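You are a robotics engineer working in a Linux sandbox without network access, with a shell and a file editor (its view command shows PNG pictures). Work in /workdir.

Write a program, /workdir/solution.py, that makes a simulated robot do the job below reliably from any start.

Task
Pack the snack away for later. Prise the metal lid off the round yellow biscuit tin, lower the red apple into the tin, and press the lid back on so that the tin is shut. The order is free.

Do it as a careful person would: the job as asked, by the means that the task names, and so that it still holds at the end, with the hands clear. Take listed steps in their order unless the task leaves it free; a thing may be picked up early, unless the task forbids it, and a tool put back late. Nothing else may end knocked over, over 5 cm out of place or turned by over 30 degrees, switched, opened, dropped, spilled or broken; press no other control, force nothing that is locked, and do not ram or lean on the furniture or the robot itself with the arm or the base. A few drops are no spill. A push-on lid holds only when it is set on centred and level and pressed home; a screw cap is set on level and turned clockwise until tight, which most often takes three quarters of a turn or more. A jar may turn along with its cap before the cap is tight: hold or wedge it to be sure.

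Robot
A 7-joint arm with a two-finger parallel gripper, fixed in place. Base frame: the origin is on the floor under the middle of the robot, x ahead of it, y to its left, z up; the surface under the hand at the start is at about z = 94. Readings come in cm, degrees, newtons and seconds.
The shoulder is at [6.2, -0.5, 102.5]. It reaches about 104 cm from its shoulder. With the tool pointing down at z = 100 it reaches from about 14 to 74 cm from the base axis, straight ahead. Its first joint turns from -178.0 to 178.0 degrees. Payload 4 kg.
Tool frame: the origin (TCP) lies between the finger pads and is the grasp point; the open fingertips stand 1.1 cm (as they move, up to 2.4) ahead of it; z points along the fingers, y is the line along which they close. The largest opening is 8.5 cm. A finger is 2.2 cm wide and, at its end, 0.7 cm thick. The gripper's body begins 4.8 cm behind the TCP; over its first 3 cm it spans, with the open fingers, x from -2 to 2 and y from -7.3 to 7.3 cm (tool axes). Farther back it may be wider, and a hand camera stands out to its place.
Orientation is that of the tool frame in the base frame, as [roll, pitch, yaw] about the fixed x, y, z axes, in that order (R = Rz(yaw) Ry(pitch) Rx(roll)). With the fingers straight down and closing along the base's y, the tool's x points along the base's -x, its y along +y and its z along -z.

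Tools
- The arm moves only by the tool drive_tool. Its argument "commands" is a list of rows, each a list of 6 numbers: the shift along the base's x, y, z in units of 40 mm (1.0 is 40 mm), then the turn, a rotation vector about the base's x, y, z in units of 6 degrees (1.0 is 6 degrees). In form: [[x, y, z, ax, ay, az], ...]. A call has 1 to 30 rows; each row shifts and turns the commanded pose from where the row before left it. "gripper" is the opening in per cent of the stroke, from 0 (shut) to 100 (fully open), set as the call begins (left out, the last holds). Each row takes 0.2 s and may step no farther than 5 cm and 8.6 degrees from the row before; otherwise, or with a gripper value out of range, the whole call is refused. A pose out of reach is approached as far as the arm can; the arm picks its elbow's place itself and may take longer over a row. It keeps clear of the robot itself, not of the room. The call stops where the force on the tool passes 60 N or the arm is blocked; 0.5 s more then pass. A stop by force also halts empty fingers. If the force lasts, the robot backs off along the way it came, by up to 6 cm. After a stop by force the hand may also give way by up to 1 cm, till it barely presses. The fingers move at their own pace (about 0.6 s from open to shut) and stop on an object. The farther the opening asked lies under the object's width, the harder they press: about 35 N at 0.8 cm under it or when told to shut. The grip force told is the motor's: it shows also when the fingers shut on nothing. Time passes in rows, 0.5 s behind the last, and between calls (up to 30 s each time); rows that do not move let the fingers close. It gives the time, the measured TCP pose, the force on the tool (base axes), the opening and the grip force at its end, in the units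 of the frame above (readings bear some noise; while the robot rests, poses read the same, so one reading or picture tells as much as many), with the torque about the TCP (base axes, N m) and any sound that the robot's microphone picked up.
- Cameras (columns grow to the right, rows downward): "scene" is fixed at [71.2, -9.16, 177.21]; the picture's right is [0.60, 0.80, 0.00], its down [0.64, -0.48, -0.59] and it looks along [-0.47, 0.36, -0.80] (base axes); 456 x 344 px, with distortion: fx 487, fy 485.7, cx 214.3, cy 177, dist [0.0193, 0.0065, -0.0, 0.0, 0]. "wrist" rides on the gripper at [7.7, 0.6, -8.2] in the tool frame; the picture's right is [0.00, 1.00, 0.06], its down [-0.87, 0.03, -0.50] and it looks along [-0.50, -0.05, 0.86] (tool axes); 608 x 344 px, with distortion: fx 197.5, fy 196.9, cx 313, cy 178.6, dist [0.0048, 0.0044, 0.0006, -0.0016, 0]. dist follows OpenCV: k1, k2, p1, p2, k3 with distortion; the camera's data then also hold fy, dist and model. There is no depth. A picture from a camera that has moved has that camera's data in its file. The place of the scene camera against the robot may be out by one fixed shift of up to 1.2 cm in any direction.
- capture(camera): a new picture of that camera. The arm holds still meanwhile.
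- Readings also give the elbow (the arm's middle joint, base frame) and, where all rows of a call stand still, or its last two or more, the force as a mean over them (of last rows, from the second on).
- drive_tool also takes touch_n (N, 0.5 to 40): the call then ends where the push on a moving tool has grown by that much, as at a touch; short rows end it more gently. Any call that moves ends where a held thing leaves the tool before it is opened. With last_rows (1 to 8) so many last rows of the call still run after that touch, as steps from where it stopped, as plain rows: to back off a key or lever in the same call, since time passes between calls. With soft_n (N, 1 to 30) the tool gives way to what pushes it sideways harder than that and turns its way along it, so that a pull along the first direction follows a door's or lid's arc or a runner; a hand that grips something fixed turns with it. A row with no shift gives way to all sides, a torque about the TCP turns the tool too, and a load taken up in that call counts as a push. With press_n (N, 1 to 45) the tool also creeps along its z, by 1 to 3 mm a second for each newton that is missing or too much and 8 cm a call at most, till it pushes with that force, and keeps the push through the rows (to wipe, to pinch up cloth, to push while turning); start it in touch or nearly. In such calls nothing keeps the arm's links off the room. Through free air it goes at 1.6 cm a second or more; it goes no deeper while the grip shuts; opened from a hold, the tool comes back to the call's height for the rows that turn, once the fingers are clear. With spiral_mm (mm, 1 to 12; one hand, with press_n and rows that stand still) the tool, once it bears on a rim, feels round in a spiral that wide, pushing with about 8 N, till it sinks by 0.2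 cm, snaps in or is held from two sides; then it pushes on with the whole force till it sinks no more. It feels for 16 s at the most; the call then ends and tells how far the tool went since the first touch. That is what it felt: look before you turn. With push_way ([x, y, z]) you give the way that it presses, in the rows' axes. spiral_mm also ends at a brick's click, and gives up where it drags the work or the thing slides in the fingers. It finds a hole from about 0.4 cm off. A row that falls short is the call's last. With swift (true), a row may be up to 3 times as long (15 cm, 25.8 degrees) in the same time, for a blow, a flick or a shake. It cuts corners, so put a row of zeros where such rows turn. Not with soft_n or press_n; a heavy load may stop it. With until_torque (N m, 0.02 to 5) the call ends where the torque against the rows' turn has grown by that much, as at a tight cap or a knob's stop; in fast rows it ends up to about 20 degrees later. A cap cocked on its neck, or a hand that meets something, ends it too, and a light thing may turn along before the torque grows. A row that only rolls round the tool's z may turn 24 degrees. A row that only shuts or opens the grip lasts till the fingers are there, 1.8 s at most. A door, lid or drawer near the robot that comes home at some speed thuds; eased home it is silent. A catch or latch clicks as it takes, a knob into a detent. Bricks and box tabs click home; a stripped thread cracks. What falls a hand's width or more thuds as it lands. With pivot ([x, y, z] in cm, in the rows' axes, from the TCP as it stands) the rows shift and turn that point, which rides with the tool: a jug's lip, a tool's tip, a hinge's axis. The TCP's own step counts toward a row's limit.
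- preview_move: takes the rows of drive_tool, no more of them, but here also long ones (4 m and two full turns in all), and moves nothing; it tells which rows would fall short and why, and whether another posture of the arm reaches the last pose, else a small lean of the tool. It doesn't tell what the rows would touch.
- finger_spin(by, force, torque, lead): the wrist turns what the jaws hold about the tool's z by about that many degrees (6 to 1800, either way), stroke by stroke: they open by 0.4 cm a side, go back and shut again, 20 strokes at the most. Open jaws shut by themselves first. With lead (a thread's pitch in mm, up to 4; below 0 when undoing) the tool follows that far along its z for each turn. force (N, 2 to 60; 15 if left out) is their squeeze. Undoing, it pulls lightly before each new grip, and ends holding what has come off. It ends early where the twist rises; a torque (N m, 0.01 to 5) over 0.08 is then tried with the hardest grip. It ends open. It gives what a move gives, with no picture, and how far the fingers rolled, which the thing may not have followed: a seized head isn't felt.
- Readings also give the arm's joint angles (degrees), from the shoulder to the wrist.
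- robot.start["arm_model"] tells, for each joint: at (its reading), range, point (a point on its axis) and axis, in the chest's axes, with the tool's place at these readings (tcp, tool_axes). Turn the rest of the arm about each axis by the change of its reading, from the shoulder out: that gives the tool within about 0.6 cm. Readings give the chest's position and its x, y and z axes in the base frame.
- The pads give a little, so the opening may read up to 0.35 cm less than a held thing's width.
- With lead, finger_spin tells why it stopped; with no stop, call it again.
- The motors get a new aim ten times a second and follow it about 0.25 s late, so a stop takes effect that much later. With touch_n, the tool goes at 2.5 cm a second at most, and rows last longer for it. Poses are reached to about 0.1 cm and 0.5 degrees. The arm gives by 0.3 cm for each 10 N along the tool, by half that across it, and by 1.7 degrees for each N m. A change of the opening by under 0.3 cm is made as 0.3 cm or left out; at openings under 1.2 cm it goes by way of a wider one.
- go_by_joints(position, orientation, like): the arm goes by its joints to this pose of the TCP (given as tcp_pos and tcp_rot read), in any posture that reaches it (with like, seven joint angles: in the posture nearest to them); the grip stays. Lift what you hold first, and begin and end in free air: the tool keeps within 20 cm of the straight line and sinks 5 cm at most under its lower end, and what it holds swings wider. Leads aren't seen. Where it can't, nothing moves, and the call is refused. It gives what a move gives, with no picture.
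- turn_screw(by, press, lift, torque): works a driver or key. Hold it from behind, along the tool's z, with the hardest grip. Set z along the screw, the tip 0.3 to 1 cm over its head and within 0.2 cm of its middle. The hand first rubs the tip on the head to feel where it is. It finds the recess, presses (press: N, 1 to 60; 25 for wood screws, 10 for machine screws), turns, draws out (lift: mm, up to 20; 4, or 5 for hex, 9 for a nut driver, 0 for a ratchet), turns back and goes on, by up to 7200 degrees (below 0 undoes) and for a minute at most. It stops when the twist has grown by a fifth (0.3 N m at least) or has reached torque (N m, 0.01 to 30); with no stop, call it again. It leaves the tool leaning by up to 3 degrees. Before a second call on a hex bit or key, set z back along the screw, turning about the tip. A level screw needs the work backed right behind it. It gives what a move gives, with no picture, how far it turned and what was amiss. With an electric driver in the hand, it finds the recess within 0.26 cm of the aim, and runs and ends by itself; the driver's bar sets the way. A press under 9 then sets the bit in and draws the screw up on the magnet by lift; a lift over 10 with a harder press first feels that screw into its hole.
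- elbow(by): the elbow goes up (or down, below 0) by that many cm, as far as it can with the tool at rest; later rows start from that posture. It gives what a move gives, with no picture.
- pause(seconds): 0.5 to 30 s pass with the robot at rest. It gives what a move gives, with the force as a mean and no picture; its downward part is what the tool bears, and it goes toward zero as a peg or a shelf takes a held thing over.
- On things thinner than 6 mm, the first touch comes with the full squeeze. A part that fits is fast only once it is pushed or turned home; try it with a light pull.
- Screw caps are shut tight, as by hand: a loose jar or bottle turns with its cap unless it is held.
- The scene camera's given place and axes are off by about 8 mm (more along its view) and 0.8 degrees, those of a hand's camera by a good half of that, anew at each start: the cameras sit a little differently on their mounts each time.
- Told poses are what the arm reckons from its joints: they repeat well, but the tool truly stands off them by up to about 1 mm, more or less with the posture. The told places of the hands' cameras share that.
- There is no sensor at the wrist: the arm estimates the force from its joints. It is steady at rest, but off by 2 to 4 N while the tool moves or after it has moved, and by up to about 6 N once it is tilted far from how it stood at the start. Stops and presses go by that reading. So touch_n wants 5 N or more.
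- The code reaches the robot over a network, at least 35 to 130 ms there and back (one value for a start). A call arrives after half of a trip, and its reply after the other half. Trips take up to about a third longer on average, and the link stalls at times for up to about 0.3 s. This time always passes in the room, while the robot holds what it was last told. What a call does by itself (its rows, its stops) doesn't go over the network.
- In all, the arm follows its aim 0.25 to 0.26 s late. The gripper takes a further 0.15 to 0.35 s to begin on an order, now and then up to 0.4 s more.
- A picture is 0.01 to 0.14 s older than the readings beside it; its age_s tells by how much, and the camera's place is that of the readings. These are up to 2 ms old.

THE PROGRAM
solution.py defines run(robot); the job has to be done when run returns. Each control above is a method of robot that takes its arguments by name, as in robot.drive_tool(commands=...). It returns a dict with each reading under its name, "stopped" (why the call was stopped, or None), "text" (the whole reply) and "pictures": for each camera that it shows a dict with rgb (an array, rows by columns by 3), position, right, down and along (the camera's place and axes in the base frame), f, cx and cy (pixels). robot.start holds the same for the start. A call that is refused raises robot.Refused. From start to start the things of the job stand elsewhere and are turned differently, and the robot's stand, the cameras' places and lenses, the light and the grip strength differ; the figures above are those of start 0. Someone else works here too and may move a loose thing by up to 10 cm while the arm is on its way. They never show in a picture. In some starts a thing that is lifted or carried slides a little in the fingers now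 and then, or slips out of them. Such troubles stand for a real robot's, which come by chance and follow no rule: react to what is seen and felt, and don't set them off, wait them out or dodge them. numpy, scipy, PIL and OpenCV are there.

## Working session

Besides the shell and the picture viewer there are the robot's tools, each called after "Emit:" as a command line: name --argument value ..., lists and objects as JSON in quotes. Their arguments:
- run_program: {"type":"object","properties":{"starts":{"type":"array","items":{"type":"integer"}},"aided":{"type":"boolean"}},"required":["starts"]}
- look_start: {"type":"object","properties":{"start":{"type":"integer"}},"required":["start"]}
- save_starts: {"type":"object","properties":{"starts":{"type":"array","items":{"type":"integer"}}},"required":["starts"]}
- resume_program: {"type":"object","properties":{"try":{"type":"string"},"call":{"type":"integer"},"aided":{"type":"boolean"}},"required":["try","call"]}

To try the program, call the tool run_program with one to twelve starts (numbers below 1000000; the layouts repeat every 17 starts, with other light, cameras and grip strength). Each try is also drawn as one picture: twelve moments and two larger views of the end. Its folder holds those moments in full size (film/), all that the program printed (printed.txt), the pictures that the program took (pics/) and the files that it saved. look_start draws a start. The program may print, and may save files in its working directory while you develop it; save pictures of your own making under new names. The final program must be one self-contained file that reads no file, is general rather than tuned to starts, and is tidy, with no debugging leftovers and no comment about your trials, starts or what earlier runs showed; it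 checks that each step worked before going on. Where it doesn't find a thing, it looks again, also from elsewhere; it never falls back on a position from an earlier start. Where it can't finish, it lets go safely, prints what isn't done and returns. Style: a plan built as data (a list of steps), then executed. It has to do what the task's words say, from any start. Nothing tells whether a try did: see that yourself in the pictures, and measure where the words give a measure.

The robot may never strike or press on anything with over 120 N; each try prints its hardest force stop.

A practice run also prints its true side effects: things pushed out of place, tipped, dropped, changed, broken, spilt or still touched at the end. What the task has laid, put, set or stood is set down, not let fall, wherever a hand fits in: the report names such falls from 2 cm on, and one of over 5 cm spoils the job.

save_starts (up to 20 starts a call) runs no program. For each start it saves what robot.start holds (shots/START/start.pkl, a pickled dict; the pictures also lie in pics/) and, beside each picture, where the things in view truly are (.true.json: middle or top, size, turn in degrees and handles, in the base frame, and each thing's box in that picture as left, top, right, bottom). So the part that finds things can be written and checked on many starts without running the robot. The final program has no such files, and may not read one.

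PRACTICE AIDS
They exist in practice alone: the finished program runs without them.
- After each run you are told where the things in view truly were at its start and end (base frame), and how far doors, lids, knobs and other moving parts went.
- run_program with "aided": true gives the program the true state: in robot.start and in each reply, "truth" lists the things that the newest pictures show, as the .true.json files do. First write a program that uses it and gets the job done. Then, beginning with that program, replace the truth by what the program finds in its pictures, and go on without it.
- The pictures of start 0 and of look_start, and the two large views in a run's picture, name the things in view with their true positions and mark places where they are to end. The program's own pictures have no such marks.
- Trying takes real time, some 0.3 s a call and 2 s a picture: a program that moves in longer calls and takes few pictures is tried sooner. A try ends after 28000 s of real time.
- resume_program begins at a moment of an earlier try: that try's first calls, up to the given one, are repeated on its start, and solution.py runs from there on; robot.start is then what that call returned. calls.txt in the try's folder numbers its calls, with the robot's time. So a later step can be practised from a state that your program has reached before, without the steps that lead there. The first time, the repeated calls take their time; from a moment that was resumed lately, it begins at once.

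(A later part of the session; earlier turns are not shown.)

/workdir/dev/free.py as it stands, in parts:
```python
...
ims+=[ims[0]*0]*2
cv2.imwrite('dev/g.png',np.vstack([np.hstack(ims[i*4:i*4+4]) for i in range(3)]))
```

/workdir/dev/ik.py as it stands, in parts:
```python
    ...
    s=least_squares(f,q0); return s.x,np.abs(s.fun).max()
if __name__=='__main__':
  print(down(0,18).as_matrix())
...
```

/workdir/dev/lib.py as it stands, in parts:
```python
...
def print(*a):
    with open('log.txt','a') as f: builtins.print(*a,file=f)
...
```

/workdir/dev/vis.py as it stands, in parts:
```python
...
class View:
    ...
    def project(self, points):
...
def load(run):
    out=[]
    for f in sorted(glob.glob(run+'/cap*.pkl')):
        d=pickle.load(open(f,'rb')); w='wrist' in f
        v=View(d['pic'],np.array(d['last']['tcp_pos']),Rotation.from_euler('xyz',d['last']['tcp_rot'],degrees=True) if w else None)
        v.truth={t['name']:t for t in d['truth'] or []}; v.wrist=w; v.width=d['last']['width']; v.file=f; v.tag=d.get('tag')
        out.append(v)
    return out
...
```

```bash
cd /workdir; f(){ sed -E 's/T \[[^]]*\]//; s/: the force on the tool changed by as much as was aske?//; s/\{\}//' | grep -v "^      " | grep -v ^CAP| cut -c1-175; }; cat runs/006_start10/log.txt | f | sed -n '9,80p'; echo; cat runs/006_start5/log.txt | f | sed -n '4p;13,17p';echo; cat runs/006_start9/log.txt | f | sed -n '4p;13,16p'; echo;  cat runs/006_start16/log.txt | f | sed -n '22,29p'
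```

```text
touch t 34.1 [49.22, 14.98, 104.68] [179.8, 0.0, 19.1] F [-0.5, -2.1, 0.7]  w 3.96 0.1 stopped in row 17 
 t 34.9 [49.2, 15.0, 105.16] [179.8, -0.1, 19.1] F [-0.2, -1.2, -1.2]  w 3.96 0.0  
grip t 36.3 [49.2, 15.01, 105.16] [179.8, -0.1, 19.1] F [0.0, -0.9, -1.2]  w 2.12 20.8  {'mean force': [-0.22, -0.91, -1.21]}
pull t 37.9 [49.29, 15.0, 107.61] [179.8, -0.2, 19.1] F [0.8, -2.0, -2.0]  w 2.12 20.8  {'heard': 'pop'}
pull t 39.5 [49.17, 15.05, 112.11] [179.8, -0.1, 19.1] F [-0.1, -1.2, -3.6]  w 2.12 21.6  {'mean force': [-0.14, -1.44, -3.12]}
 t 42.5 [63.04, -6.52, 112.12] [-179.7, -0.2, -6.3] F [-0.1, -1.7, -0.9]  w 2.12 21.0  
 t 44.7 [62.91, -6.61, 99.2] [-179.8, -0.3, -6.3] F [0.0, -0.3, -1.3]  w 2.12 21.2  
park t 48.4 [62.96, -6.43, 98.07] [180.0, -0.3, -6.3] F [-1.0, -1.5, 1.4]  w 2.12 21.1 stopped in row 16 
grip t 49.7 [62.97, -6.44, 98.07] [-179.8, 0.1, -6.3] F [-1.1, -1.1, 1.9]  w 4.48 0.1  {'mean force': [-1.03, -1.22, 1.84]}
 t 50.5 [62.95, -6.37, 101.07] [-179.8, 0.0, -6.6] F [0.5, 0.0, -0.7]  w 4.48 0.1  
 t 51.9 [63.0, -6.48, 112.05] [-179.7, -0.1, -6.6] F [0.2, -1.3, -1.4]  w 8.48 0.0  
 t 54.4 [49.17, 15.07, 116.89] [179.7, 0.0, 19.2] F [1.3, -2.6, -0.5]  w 8.48 0.0  
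 t 55.6 [43.49, 13.04, 119.9] [179.7, -0.1, 19.1] F [0.2, -1.8, -0.5]  w 8.48 0.0  
 t 57.5 [28.01, 20.45, 115.44] [-179.8, -0.1, 42.9] F [0.3, -1.8, 0.1]  w 8.48 0.0  
 t 59.7 [28.09, 20.5, 104.37] [-179.9, 0.3, -14.5] F [0.3, -0.4, 0.4]  w 8.48 0.1  
 t 60.7 [27.98, 20.56, 102.36] [179.8, -0.1, -15.1] F [0.1, 0.5, 0.6]  w 8.48 0.0  
down t 64.1 [27.94, 20.54, 97.1] [179.8, 0.0, -15.0] F [-0.9, -0.6, -1.3]  w 8.48 0.1  
grip t 66.2 [27.99, 20.53, 97.15] [179.9, 0.0, -15.0] F [-0.3, -0.5, -0.9]  w 7.27 20.8  {'mean force': [-0.34, -0.53, -0.72]}
lift t 68.7 [27.98, 20.57, 109.12] [-180.0, 0.0, -15.0] F [-0.7, -0.8, -1.2]  w 7.27 20.3  {'mean force': [-0.73, -0.9, -1.2]}
 t 71.4 [49.22, 14.79, 116.92] [-179.9, 0.0, 19.1] F [1.4, -1.4, -1.8]  w 7.27 20.5  
 t 72.8 [49.16, 14.94, 107.35] [-180.0, -0.1, 19.1] F [0.6, -2.3, -2.4]  w 7.27 20.7  
 t 74.9 [49.23, 14.93, 99.45] [-180.0, -0.1, 19.1] F [-0.5, -0.5, -1.8]  w 7.27 20.3  
set t 80.3 [49.2, 14.97, 97.52] [-180.0, -0.1, 19.0] F [-1.7, -1.5, -0.3]  w 7.27 21.0 stopped in row 23 
grip t 81.6 [49.2, 14.97, 97.52] [-180.0, -0.1, 19.0] F [-1.9, -1.6, -0.2]  w 8.48 0.1  {'mean force': [-1.87, -1.47, -0.25]}
 t 84.1 [49.28, 14.85, 117.0] [-180.0, -0.2, 19.0] F [-0.2, -2.1, -0.6]  w 8.48 0.2  
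 t 86.5 [62.94, -6.52, 111.92] [179.9, 0.5, -6.1] F [0.5, -1.2, -1.0]  w 8.48 0.1  
 t 88.1 [62.98, -6.39, 100.09] [-180.0, 0.2, -6.2] F [0.1, 0.0, 1.1]  w 4.03 0.0  
 t 89.5 [63.01, -6.6, 98.19] [-180.0, 0.1, -6.2] F [0.9, -0.8, 0.8]  w 4.03 0.0  
grip t 90.7 [63.03, -6.57, 98.11] [-180.0, 0.2, -6.2] F [1.4, -1.3, 0.5]  w 2.12 20.5  {'mean force': [1.33, -1.27, 0.53]}
 t 93.1 [63.04, -6.49, 114.12] [-180.0, 0.3, -6.2] F [-0.1, 0.3, -1.6]  w 2.12 20.9  
 t 94.9 [54.37, -0.19, 114.15] [179.9, 0.2, 19.3] F [-0.3, -1.0, -1.4]  w 2.12 20.7  
 t 97.0 [49.27, 14.95, 108.23] [179.8, 0.0, 19.2] F [0.2, -1.9, -1.7]  w 2.12 20.9  
 t 97.9 [49.25, 14.91, 107.53] [179.9, 0.0, 19.2] F [1.1, -1.9, -1.0]  w 2.12 21.3  
seat t 103.5 [49.3, 14.94, 105.38] [179.9, -0.1, 19.2] F [0.6, -0.5, 1.6]  w 2.12 20.6 stopped in row 25 
press t 105.2 [49.33, 14.95, 104.74] [-179.9, -0.5, 19.3] F [-3.2, 0.8, 23.8]  w 2.12 20.2  {'mean force': [-2.01, 0.28, 16.26], 'heard': 'snap'}
clock: 105.2
tcp_pos: [49.33, 14.95, 104.74]
tcp_rot: [-179.9, -0.5, 19.3]
force: [-3.2, 0.8, 23.8]
mean force: [-2.01, 0.28, 16.26]
ft_torque: [0.07, -0.07, 0.04]
width: 2.12
finger_force: 20.2
joint angles: [55.9, 27.7, 59.8, 82.3, -24.2, 83.1, 22.9]
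elbow: [17.91, 16.18, 139.5]
joints allow a turn about the tool's z of: [230.0, -170.0]
chest position: [-0.03, 0.0, 102.49]
chest axes: [[1.0, 0.0, 0.0004], [0.0, 1.0, 0.0001], [-0.0004, -0.0001, 1.0]]
heard: snap
grip t 107.4 [49.3, 14.95, 104.73] [-179.9, -0.4, 19.3] F [0.0, -1.0, 0.6]  w 4.48 0.0  {'mean force': [-0.09, -1.03, 0.83]}
 t 108.3 [49.25, 14.87, 108.56] [-179.9, -0.4, 18.8] F [-0.7, -2.2, 1.1]  w 4.48 0.0  
grip t 110.1 [49.25, 14.84, 108.54] [-179.9, -0.4, 18.8] F [-0.6, -2.5, 1.1]  w 0.0 16.7  {'mean force': [-0.51, -2.52, 1.14]}
 t 110.8 [49.15, 14.97, 107.3] [-179.9, -0.3, 18.8] F [-0.4, -0.8, -0.2]  w 0.0 16.9  
knob t 114.2 [49.15, 14.99, 106.27] [-179.9, -0.3, 18.8] F [-0.6, -1.7, 1.2]  w 0.0 16.9 stopped in row 14 
press t 116.4 [49.15, 14.95, 106.26] [-179.4, -1.0, 18.8] F [-8.0, -1.0, 46.2]  w 0.0 11.1  {'mean force': [-6.53, -1.11, 35.63]}
clock: 116.4
tcp_pos: [49.15, 14.95, 106.26]
tcp_rot: [-179.4, -1.0, 18.8]
force: [-8.0, -1.0, 46.2]
mean force: [-6.53, -1.11, 35.63]
ft_torque: [0.15, 0.22, -0.18]
width: 0.0
finger_force: 11.1
joint angles: [55.2, 26.1, 58.4, 80.8, -23.0, 84.5, 21.1]
elbow: [17.5, 15.12, 140.0]
joints allow a turn about the tool's z of: [230.0, -170.0]
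chest position: [-0.09, -0.02, 102.49]
chest axes: [[1.0, 0.0, 0.001], [0.0, 1.0, 0.0002], [-0.001, -0.0002, 1.0]]
 t 117.3 [49.26, 14.98, 108.94] [179.9, -0.4, 18.8] F [-0.4, -1.5, -0.4]  w 0.0 16.9  
 t 119.0 [49.14, 14.92, 117.89] [180.0, 0.1, 19.2] F [-0.2, -0.6, -0.3]  w 8.51 0.0  

SPO 13.99856702670623
pull t 39.2 [49.56, 15.45, 113.29] [179.9, 0.0, 19.4] F [-0.6, -0.8, 0.1]  w 2.13 39.2  {'mean force': [-0.76, -1.0, 0.28]}
 t 42.5 [27.24, 31.11, 113.52] [-179.7, -0.6, 56.1] F [-0.4, -1.4, -0.2]  w 2.13 38.9  {'out of reach, approached as far as the arm can': 'row 12 (row 12: joint 1 at its end (
 t 43.5 [26.95, 31.28, 113.37] [179.9, -0.9, 56.1] F [-1.3, -1.6, -0.2]  w 2.13 38.4  {'out of reach, approached as far as the arm can': 'row 1 (row 1: joint 1 at its end (1 i
park t 45.7 [26.65, 31.74, 113.11] [-179.9, -1.3, 56.1] F [0.1, -0.2, 0.9]  w 2.13 38.8  {'out of reach, approached as far as the arm can': 'row 8 (row 8: joint 1 at its end (
park t 51.3 [25.29, 32.65, 112.02] [-179.3, -2.9, 55.3] F [-1.0, -0.5, 0.0]  w 2.13 38.9  {'out of reach, approached as far as the arm can': 'row 25 (row 25: joint 1 at its en

SPO 13.72009375343348
pull t 40.0 [52.18, 8.57, 112.65] [-179.9, -0.1, 10.7] F [-0.3, -0.1, -2.2]  w 2.08 40.6  {'mean force': [-0.11, -0.13, -1.77]}
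 t 43.6 [25.66, 31.03, 112.66] [-180.0, 0.0, 55.4] F [2.2, -1.1, -2.1]  w 2.08 40.4  {'out of reach, approached as far as the arm can': 'row 15 (row 15: joint 1 at its end (1 
 t 44.4 [25.57, 31.31, 112.61] [179.9, -0.5, 55.3] F [2.0, -1.4, -2.0]  w 2.08 40.7  {'out of reach, approached as far as the arm can': 'row 1 (row 1: joint 1 at its end (1 is
park t 47.7 [24.85, 31.93, 112.24] [-179.7, -1.4, 55.1] F [2.5, -1.3, -2.4]  w 2.04 41.1  {'out of reach, approached as far as the arm can': 'row 14 (row 14: joint 1 at its en

 t 56.8 [40.81, 26.16, 118.69] [-179.8, -0.4, 34.3] F [0.4, -0.2, 1.6]  w 8.51 0.1  {'out of reach, approached as far as the arm can': 'row 4 (row 4: joint 1 at its end (1 is 
 t 57.7 [40.83, 26.66, 118.03] [-179.7, -0.8, 37.1] F [0.5, -0.2, 0.8]  w 8.51 0.0  {'out of reach, approached as far as the arm can': 'row 1 (row 1: joint 1 at its end (1 is 
 t 58.5 [41.02, 26.91, 117.71] [-179.7, -0.7, 38.2] F [0.5, 0.4, -0.3]  w 8.51 0.1  {'out of reach, approached as far as the arm can': 'row 1 (row 1: joint 1 at its end (1 is 
down t 60.1 [41.08, 27.64, 116.41] [-179.4, -1.2, 38.2] F [-0.7, -1.2, 1.3]  w 8.51 0.0  {'out of reach, approached as far as the arm can': 'row 5 (row 5: joint 1 at its end (
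down t 61.4 [41.27, 28.15, 115.46] [-179.2, -1.6, 38.2] F [-0.9, 0.4, 1.4]  w 8.51 0.1  {'out of reach, approached as far as the arm can': 'row 4 (row 4: joint 1 at its end (1
grip t 63.6 [41.27, 28.15, 115.46] [-179.2, -1.6, 38.2] F [-1.0, 0.6, 1.5]  w 0.0 30.1  {'mean force': [-0.82, 0.41, 1.53]}
lift t 64.5 [41.22, 28.02, 116.43] [-178.8, -2.0, 38.1] F [0.2, 0.1, 1.3]  w 0.0 29.3  {'out of reach, approached as far as the arm can': 'row 1 (row 1: joint 1 at its end (1 
 t 66.1 [44.98, 16.36, 117.72] [-179.9, -0.2, 22.7] F [0.7, -0.3, 1.8]  w 0.0 29.5  
```

```bash
cd /workdir; grep -m1 "out of reach" runs/006_start5/log.txt | cut -c120-900; grep -m2 "joint angles" runs/006_start{5,8,12,14,16}/log.txt; grep -E "^\[" runs/005_start{1,5}/log.txt; grep -A3 -E "CAP.*(parked|apple)" runs/006_start10/log.txt | grep -E "CAP|lid|apple" | cut -c1-80 | paste - - - | head -20
```

```text
 reach, approached as far as the arm can': "row 8 (row 8: the arm would meet the robot's body; short by 1.1 cm and 2.0 degrees)"}
runs/006_start5/log.txt:joint angles: [163.0, -57.8, 114.6, 35.2, 52.6, 103.5, 4.0]
runs/006_start5/log.txt:joint angles: [156.0, -39.3, 104.7, 85.3, 38.3, 84.5, -32.1]
runs/006_start8/log.txt:joint angles: [147.5, -32.2, 104.7, 83.9, 31.4, 86.9, -27.7]
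runs/006_start8/log.txt:joint angles: [147.8, -32.0, 103.8, 82.0, 31.6, 89.1, -27.8]
runs/006_start12/log.txt:joint angles: [153.4, -59.6, 107.6, 35.2, 58.8, 105.3, 5.7]
runs/006_start12/log.txt:joint angles: [146.1, -41.8, 96.2, 89.7, 41.9, 86.3, -37.5]
runs/006_start14/log.txt:joint angles: [22.0, 22.2, 14.2, 75.7, -5.2, 82.1, 4.7]
runs/006_start14/log.txt:joint angles: [21.4, 21.8, 13.6, 74.0, -5.1, 83.8, 4.5]
runs/006_start16/log.txt:joint angles: [152.4, -36.0, 94.3, 87.2, 36.7, 89.7, -34.4]
runs/006_start16/log.txt:joint angles: [152.7, -35.6, 94.3, 85.9, 36.4, 90.7, -33.8]
runs/005_start1/log.txt:[25.6, -8.4, 0.6, 59.9, 0.2, 106.6, 0.2]
runs/005_start1/log.txt:[81.0, -8.6, 4.3, 60.0, 1.2, 106.5, -1.1]
runs/005_start1/log.txt:[72.0, 11.9, 44.8, 41.1, -15.1, 108.1, 8.1]
runs/005_start1/log.txt:[34.4, 14.2, 60.7, 40.7, -22.0, 109.8, 11.5]
runs/005_start5/log.txt:[29.4, -8.5, 3.6, 59.7, 0.6, 106.8, -0.2]
runs/005_start5/log.txt:[102.5, -9.8, 17.7, 60.7, 7.1, 106.7, -6.4]
runs/005_start5/log.txt:[73.8, 12.3, 48.0, 40.9, -16.1, 108.5, 9.2]
runs/005_start5/log.txt:[35.4, 14.3, 63.3, 40.8, -23.6, 110.1, 12.1]
CAP 11 wrist parked held	      lid [63.0, -6.5, 95.1] -76.0 0 [93.4, 96.8]	      apple [28.0, 20.5, 96.7] 11.0 0 [93.4, 100.0]
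CAP 12 wrist parked	      lid [63.0, -6.5, 95.1] -77.0 0 [93.4, 96.8]	      apple [28.0, 20.5, 96.7] 11.0 0 [93.4, 100.0]
CAP 16 wrist apple	      apple [28.0, 20.5, 96.7] 11.0 0 [93.4, 100.0]	CAP 17 wrist apple
      apple [28.0, 20.5, 96.7] 11.0 0 [93.4, 100.0]	CAP 18 wrist apple around	      lid [63.0, -6.5, 95.1] -77.0 0 [93.4, 96.8]
      apple [28.0, 20.5, 96.7] 11.0 0 [93.4, 100.0]	CAP 19 wrist apple gripped	      lid [63.0, -6.5, 95.1] -77.0 0 [93.4, 96.8]
      apple [28.1, 20.5, 96.7] 11.0 0 [93.4, 100.0]	CAP 20 wrist apple lifted	      apple [28.1, 20.5, 108.7] 11.0 0 [105.4, 112.0]
CAP 21 wrist apple over	      lid [63.0, -6.5, 95.1] -77.0 0 [93.4, 96.8]	      apple [49.3, 14.8, 116.5] 45.0 0 [113.2, 119.9]
CAP 22 scene apple over	      lid [63.0, -6.5, 95.1] -77.0 0 [93.4, 96.8]	      apple [49.3, 14.8, 116.5] 45.0 0 [113.2, 119.9]
CAP 23 wrist apple set	      lid [63.0, -6.5, 95.1] -77.0 0 [93.4, 96.8]	      apple [49.3, 15.0, 97.1] 45.0 0 [93.8, 100.5]
CAP 24 wrist apple in	      lid [63.0, -6.5, 95.1] -77.0 0 [93.4, 96.8]	      apple [49.3, 15.0, 97.1] 45.0 0 [93.9, 100.4]
CAP 25 scene apple in	      lid [63.0, -6.5, 95.1] -77.0 0 [93.4, 96.8]	      apple [49.3, 15.0, 97.1] 45.0 0 [93.9, 100.4]
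CAP 26 wrist parked	      lid [63.0, -6.5, 95.1] -77.0 0 [93.4, 96.8]	      apple [49.3, 15.0, 97.1] 45.0 0 [93.9, 100.4]
```

```bash
cd /workdir; cat > dev/tags.py <<'E'
import sys; sys.path.insert(0,'dev')
from vis import *
def sheet(items,cols,sc,out='dev/g.png'):
    ims=[]
    for im,t in items:
        im=cv2.resize(np.clip(im,0,255)[:,:,::-1].astype('u1'),None,fx=sc,fy=sc,interpolation=cv2.INTER_AREA if sc<1 else cv2.INTER_CUBIC); cv2.putText(im,t,(4,14),0,0.45,(0,255,0),1); ims.append(im)
    H=max(i.shape[0] for i in ims); W=max(i.shape[1] for i in ims)
    rows=-(-len(ims)//cols); G=np.zeros((rows*H,cols*W,3),np.uint8)
    for k,i in enumerate(ims): G[k//cols*H:k//cols*H+i.shape[0],k%cols*W:k%cols*W+i.shape[1]]=i
    cv2.imwrite(out,G)
if __name__=='__main__':
    V=load(sys.argv[1]); idx=[int(i) for i in sys.argv[2].split(',')]
    sheet([(V[i-1].rgb,f'{i} {V[i-1].tag}') for i in idx],4,0.72)
E
python3 dev/tags.py runs/006_start14 8,9,12,13,15,14,16,17,19,21,23,24,29,30,31,33
```

```text
(no output)
```

View /workdir/dev/g.png

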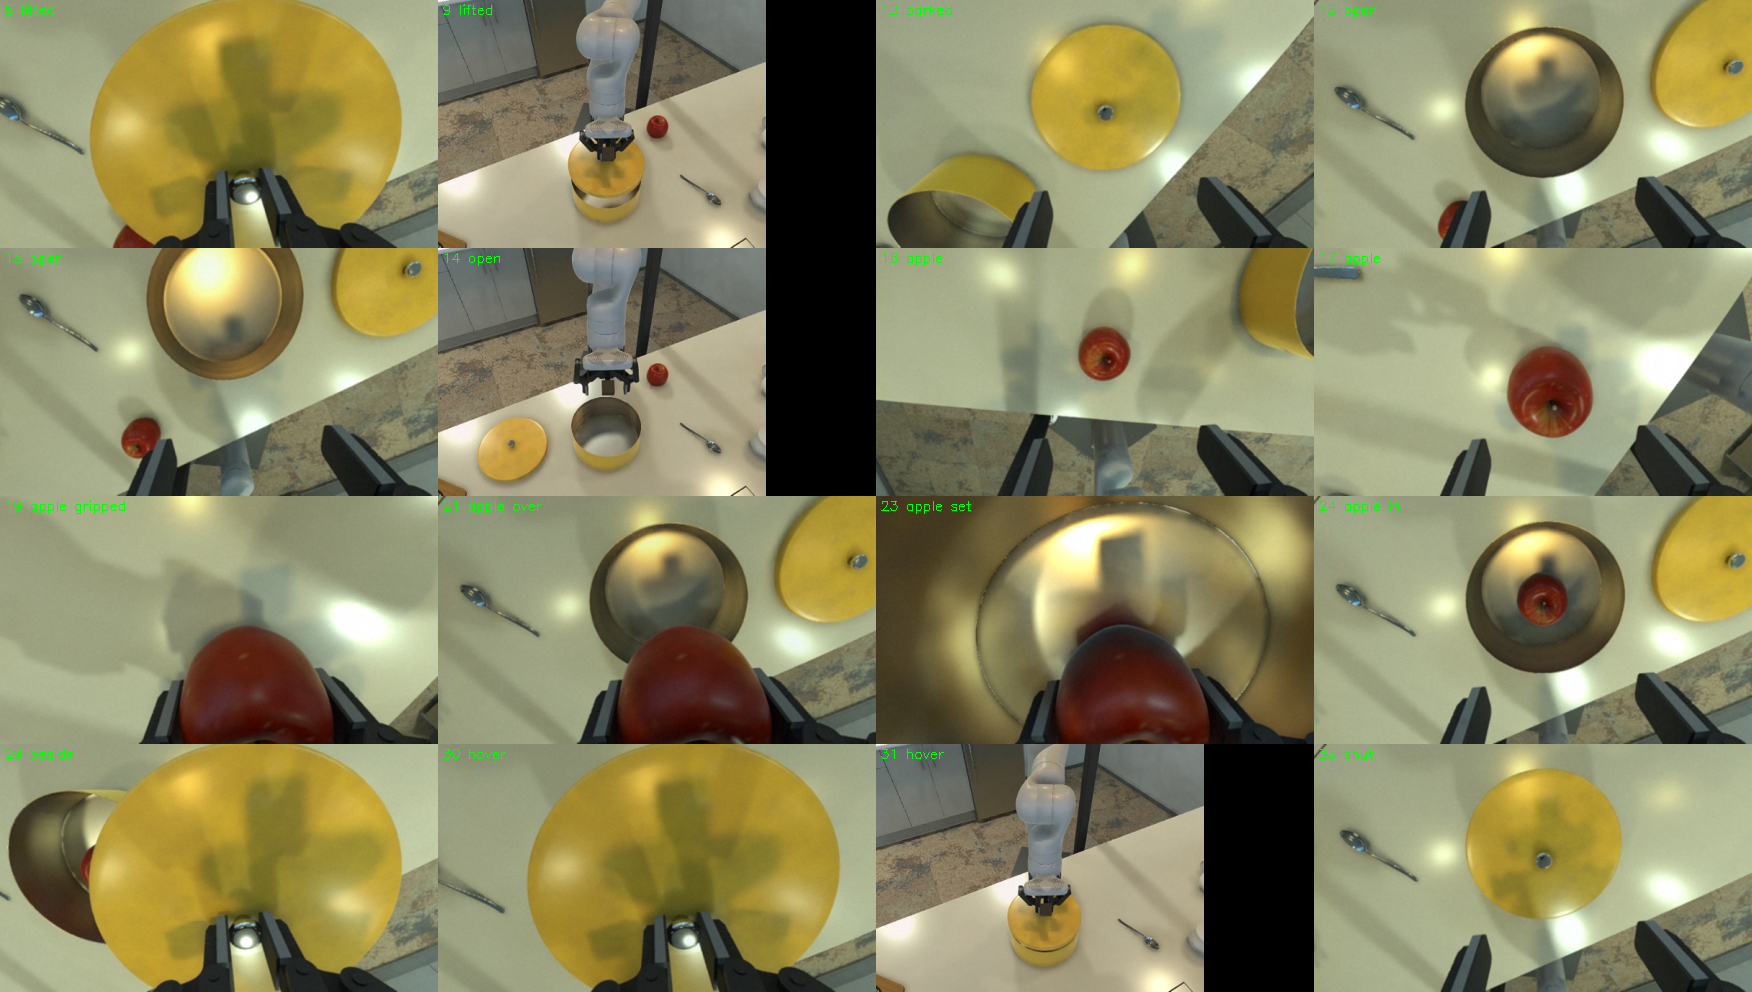

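```bash
cd /workdir; cat > dev/t2.py <<'E'
import sys; sys.path.insert(0,'dev')
from tags import *
it=[]
def redness(rgb): return (rgb[...,0]-rgb[...,1])/(rgb[...,0]+rgb[...,1]+15)
for run in sorted(glob.glob('runs/006_*')):
    V=load(run)
    for v in V:
        if v.tag=='apple in' and v.wrist: it.append((v.rgb[:300,130:490],run[-7:]))
for run in sorted(glob.glob('runs/006_*')):
    V=load(run); v=V[1]; r=redness(cv2.GaussianBlur(v.rgb,(0,0),1))
    a=v.truth['apple']; p=v.project(a['centre']).astype(int)
    print(run,np.percentile(r[p[1]-8:p[1]+9,p[0]-8:p[0]+9],[5,50,95]),np.median(r))
    it.append((cv2.resize(np.dstack([r*300]*3)*0.7+np.dstack([(r>0.3)*80,0*r,0*r]),(360,204)),run[-7:]))
sheet(it,6,0.8)
E
python3 dev/t2.py; grep -h -E "^grip.* w [67]" runs/006_*/log.txt | sed -E 's/.* w /w /' | cut -c1-20; grep -E "^(touch|park|set|seat|knob|press)" runs/006_start{8,14}/log.txt | cut -c10-100
```

```text
runs/006_start10 [0.28 0.5  0.57] 0.069615126
runs/006_start11 [0.4  0.51 0.63] 0.05853509
runs/006_start12 [0.38 0.55 0.68] 0.06571519
runs/006_start14 [0.23 0.31 0.4 ] -0.01451375
runs/006_start15 [0.38 0.55 0.65] 0.08047952
runs/006_start16 [0.4  0.58 0.72] 0.024543744
runs/006_start5 [0.3  0.43 0.52] 0.06839201
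runs/006_start8 [-0.03  0.04  0.07] 0.09980111
runs/006_start9 [0.34 0.45 0.67] 0.08080697
w 7.27 20.8  {'mean 
w 7.24 35.6  {'mean 
w 7.13 44.3  {'mean 
w 7.36 24.2  {'mean 
w 7.24 39.7  {'mean 
start8/log.txt:touch t 34.0 [48.48, 10.76, 106.09] [-180.0, -0.1, 14.4] F [-1.0, -1.4, -0.5
start8/log.txt:park t 48.3 [57.57, -13.48, 99.44] [-180.0, -0.2, -14.4] F [0.2, -0.6, 0.4] 
start8/log.txt:set t 79.4 [48.58, 10.82, 98.98] [-179.9, -0.1, 14.3] F [-0.1, -0.8, 0.0] T 
start8/log.txt:seat t 102.5 [48.55, 10.77, 106.72] [179.8, -0.3, 14.1] F [-0.2, -0.3, 1.1] 
start8/log.txt:press t 104.3 [48.53, 10.76, 106.44] [180.0, -0.7, 14.1] F [-1.6, -2.1, 22.3
start8/log.txt:knob t 112.7 [48.56, 10.8, 107.69] [-179.8, -0.2, 14.0] F [0.1, 1.0, 1.3] T 
start8/log.txt:press t 114.9 [48.54, 10.82, 107.67] [179.7, -0.8, 14.0] F [-3.2, -4.0, 44.5
start14/log.txt:touch t 32.3 [52.18, 10.52, 106.0] [179.9, -0.2, 12.9] F [-1.8, 0.1, 2.0] T
start14/log.txt:park t 46.8 [60.47, -15.62, 99.35] [179.9, -0.1, -16.2] F [-0.8, 0.6, 0.3] 
start14/log.txt:set t 82.3 [52.21, 10.53, 98.77] [-179.7, -0.1, 12.6] F [-0.7, -0.7, -0.5] 
start14/log.txt:seat t 106.1 [52.11, 10.51, 106.55] [179.7, 0.1, 12.8] F [-0.6, -0.5, 3.1] 
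start14/log.txt:press t 107.9 [52.14, 10.49, 106.43] [179.8, -0.6, 12.8] F [-4.2, -0.2, 23.
start14/log.txt:knob t 116.6 [52.22, 10.48, 107.7] [179.8, 0.1, 12.8] F [0.1, -0.3, -0.2] T
start14/log.txt:press t 118.8 [52.2, 10.47, 107.69] [-180.0, -1.0, 12.8] F [-6.0, -1.8, 44.
```

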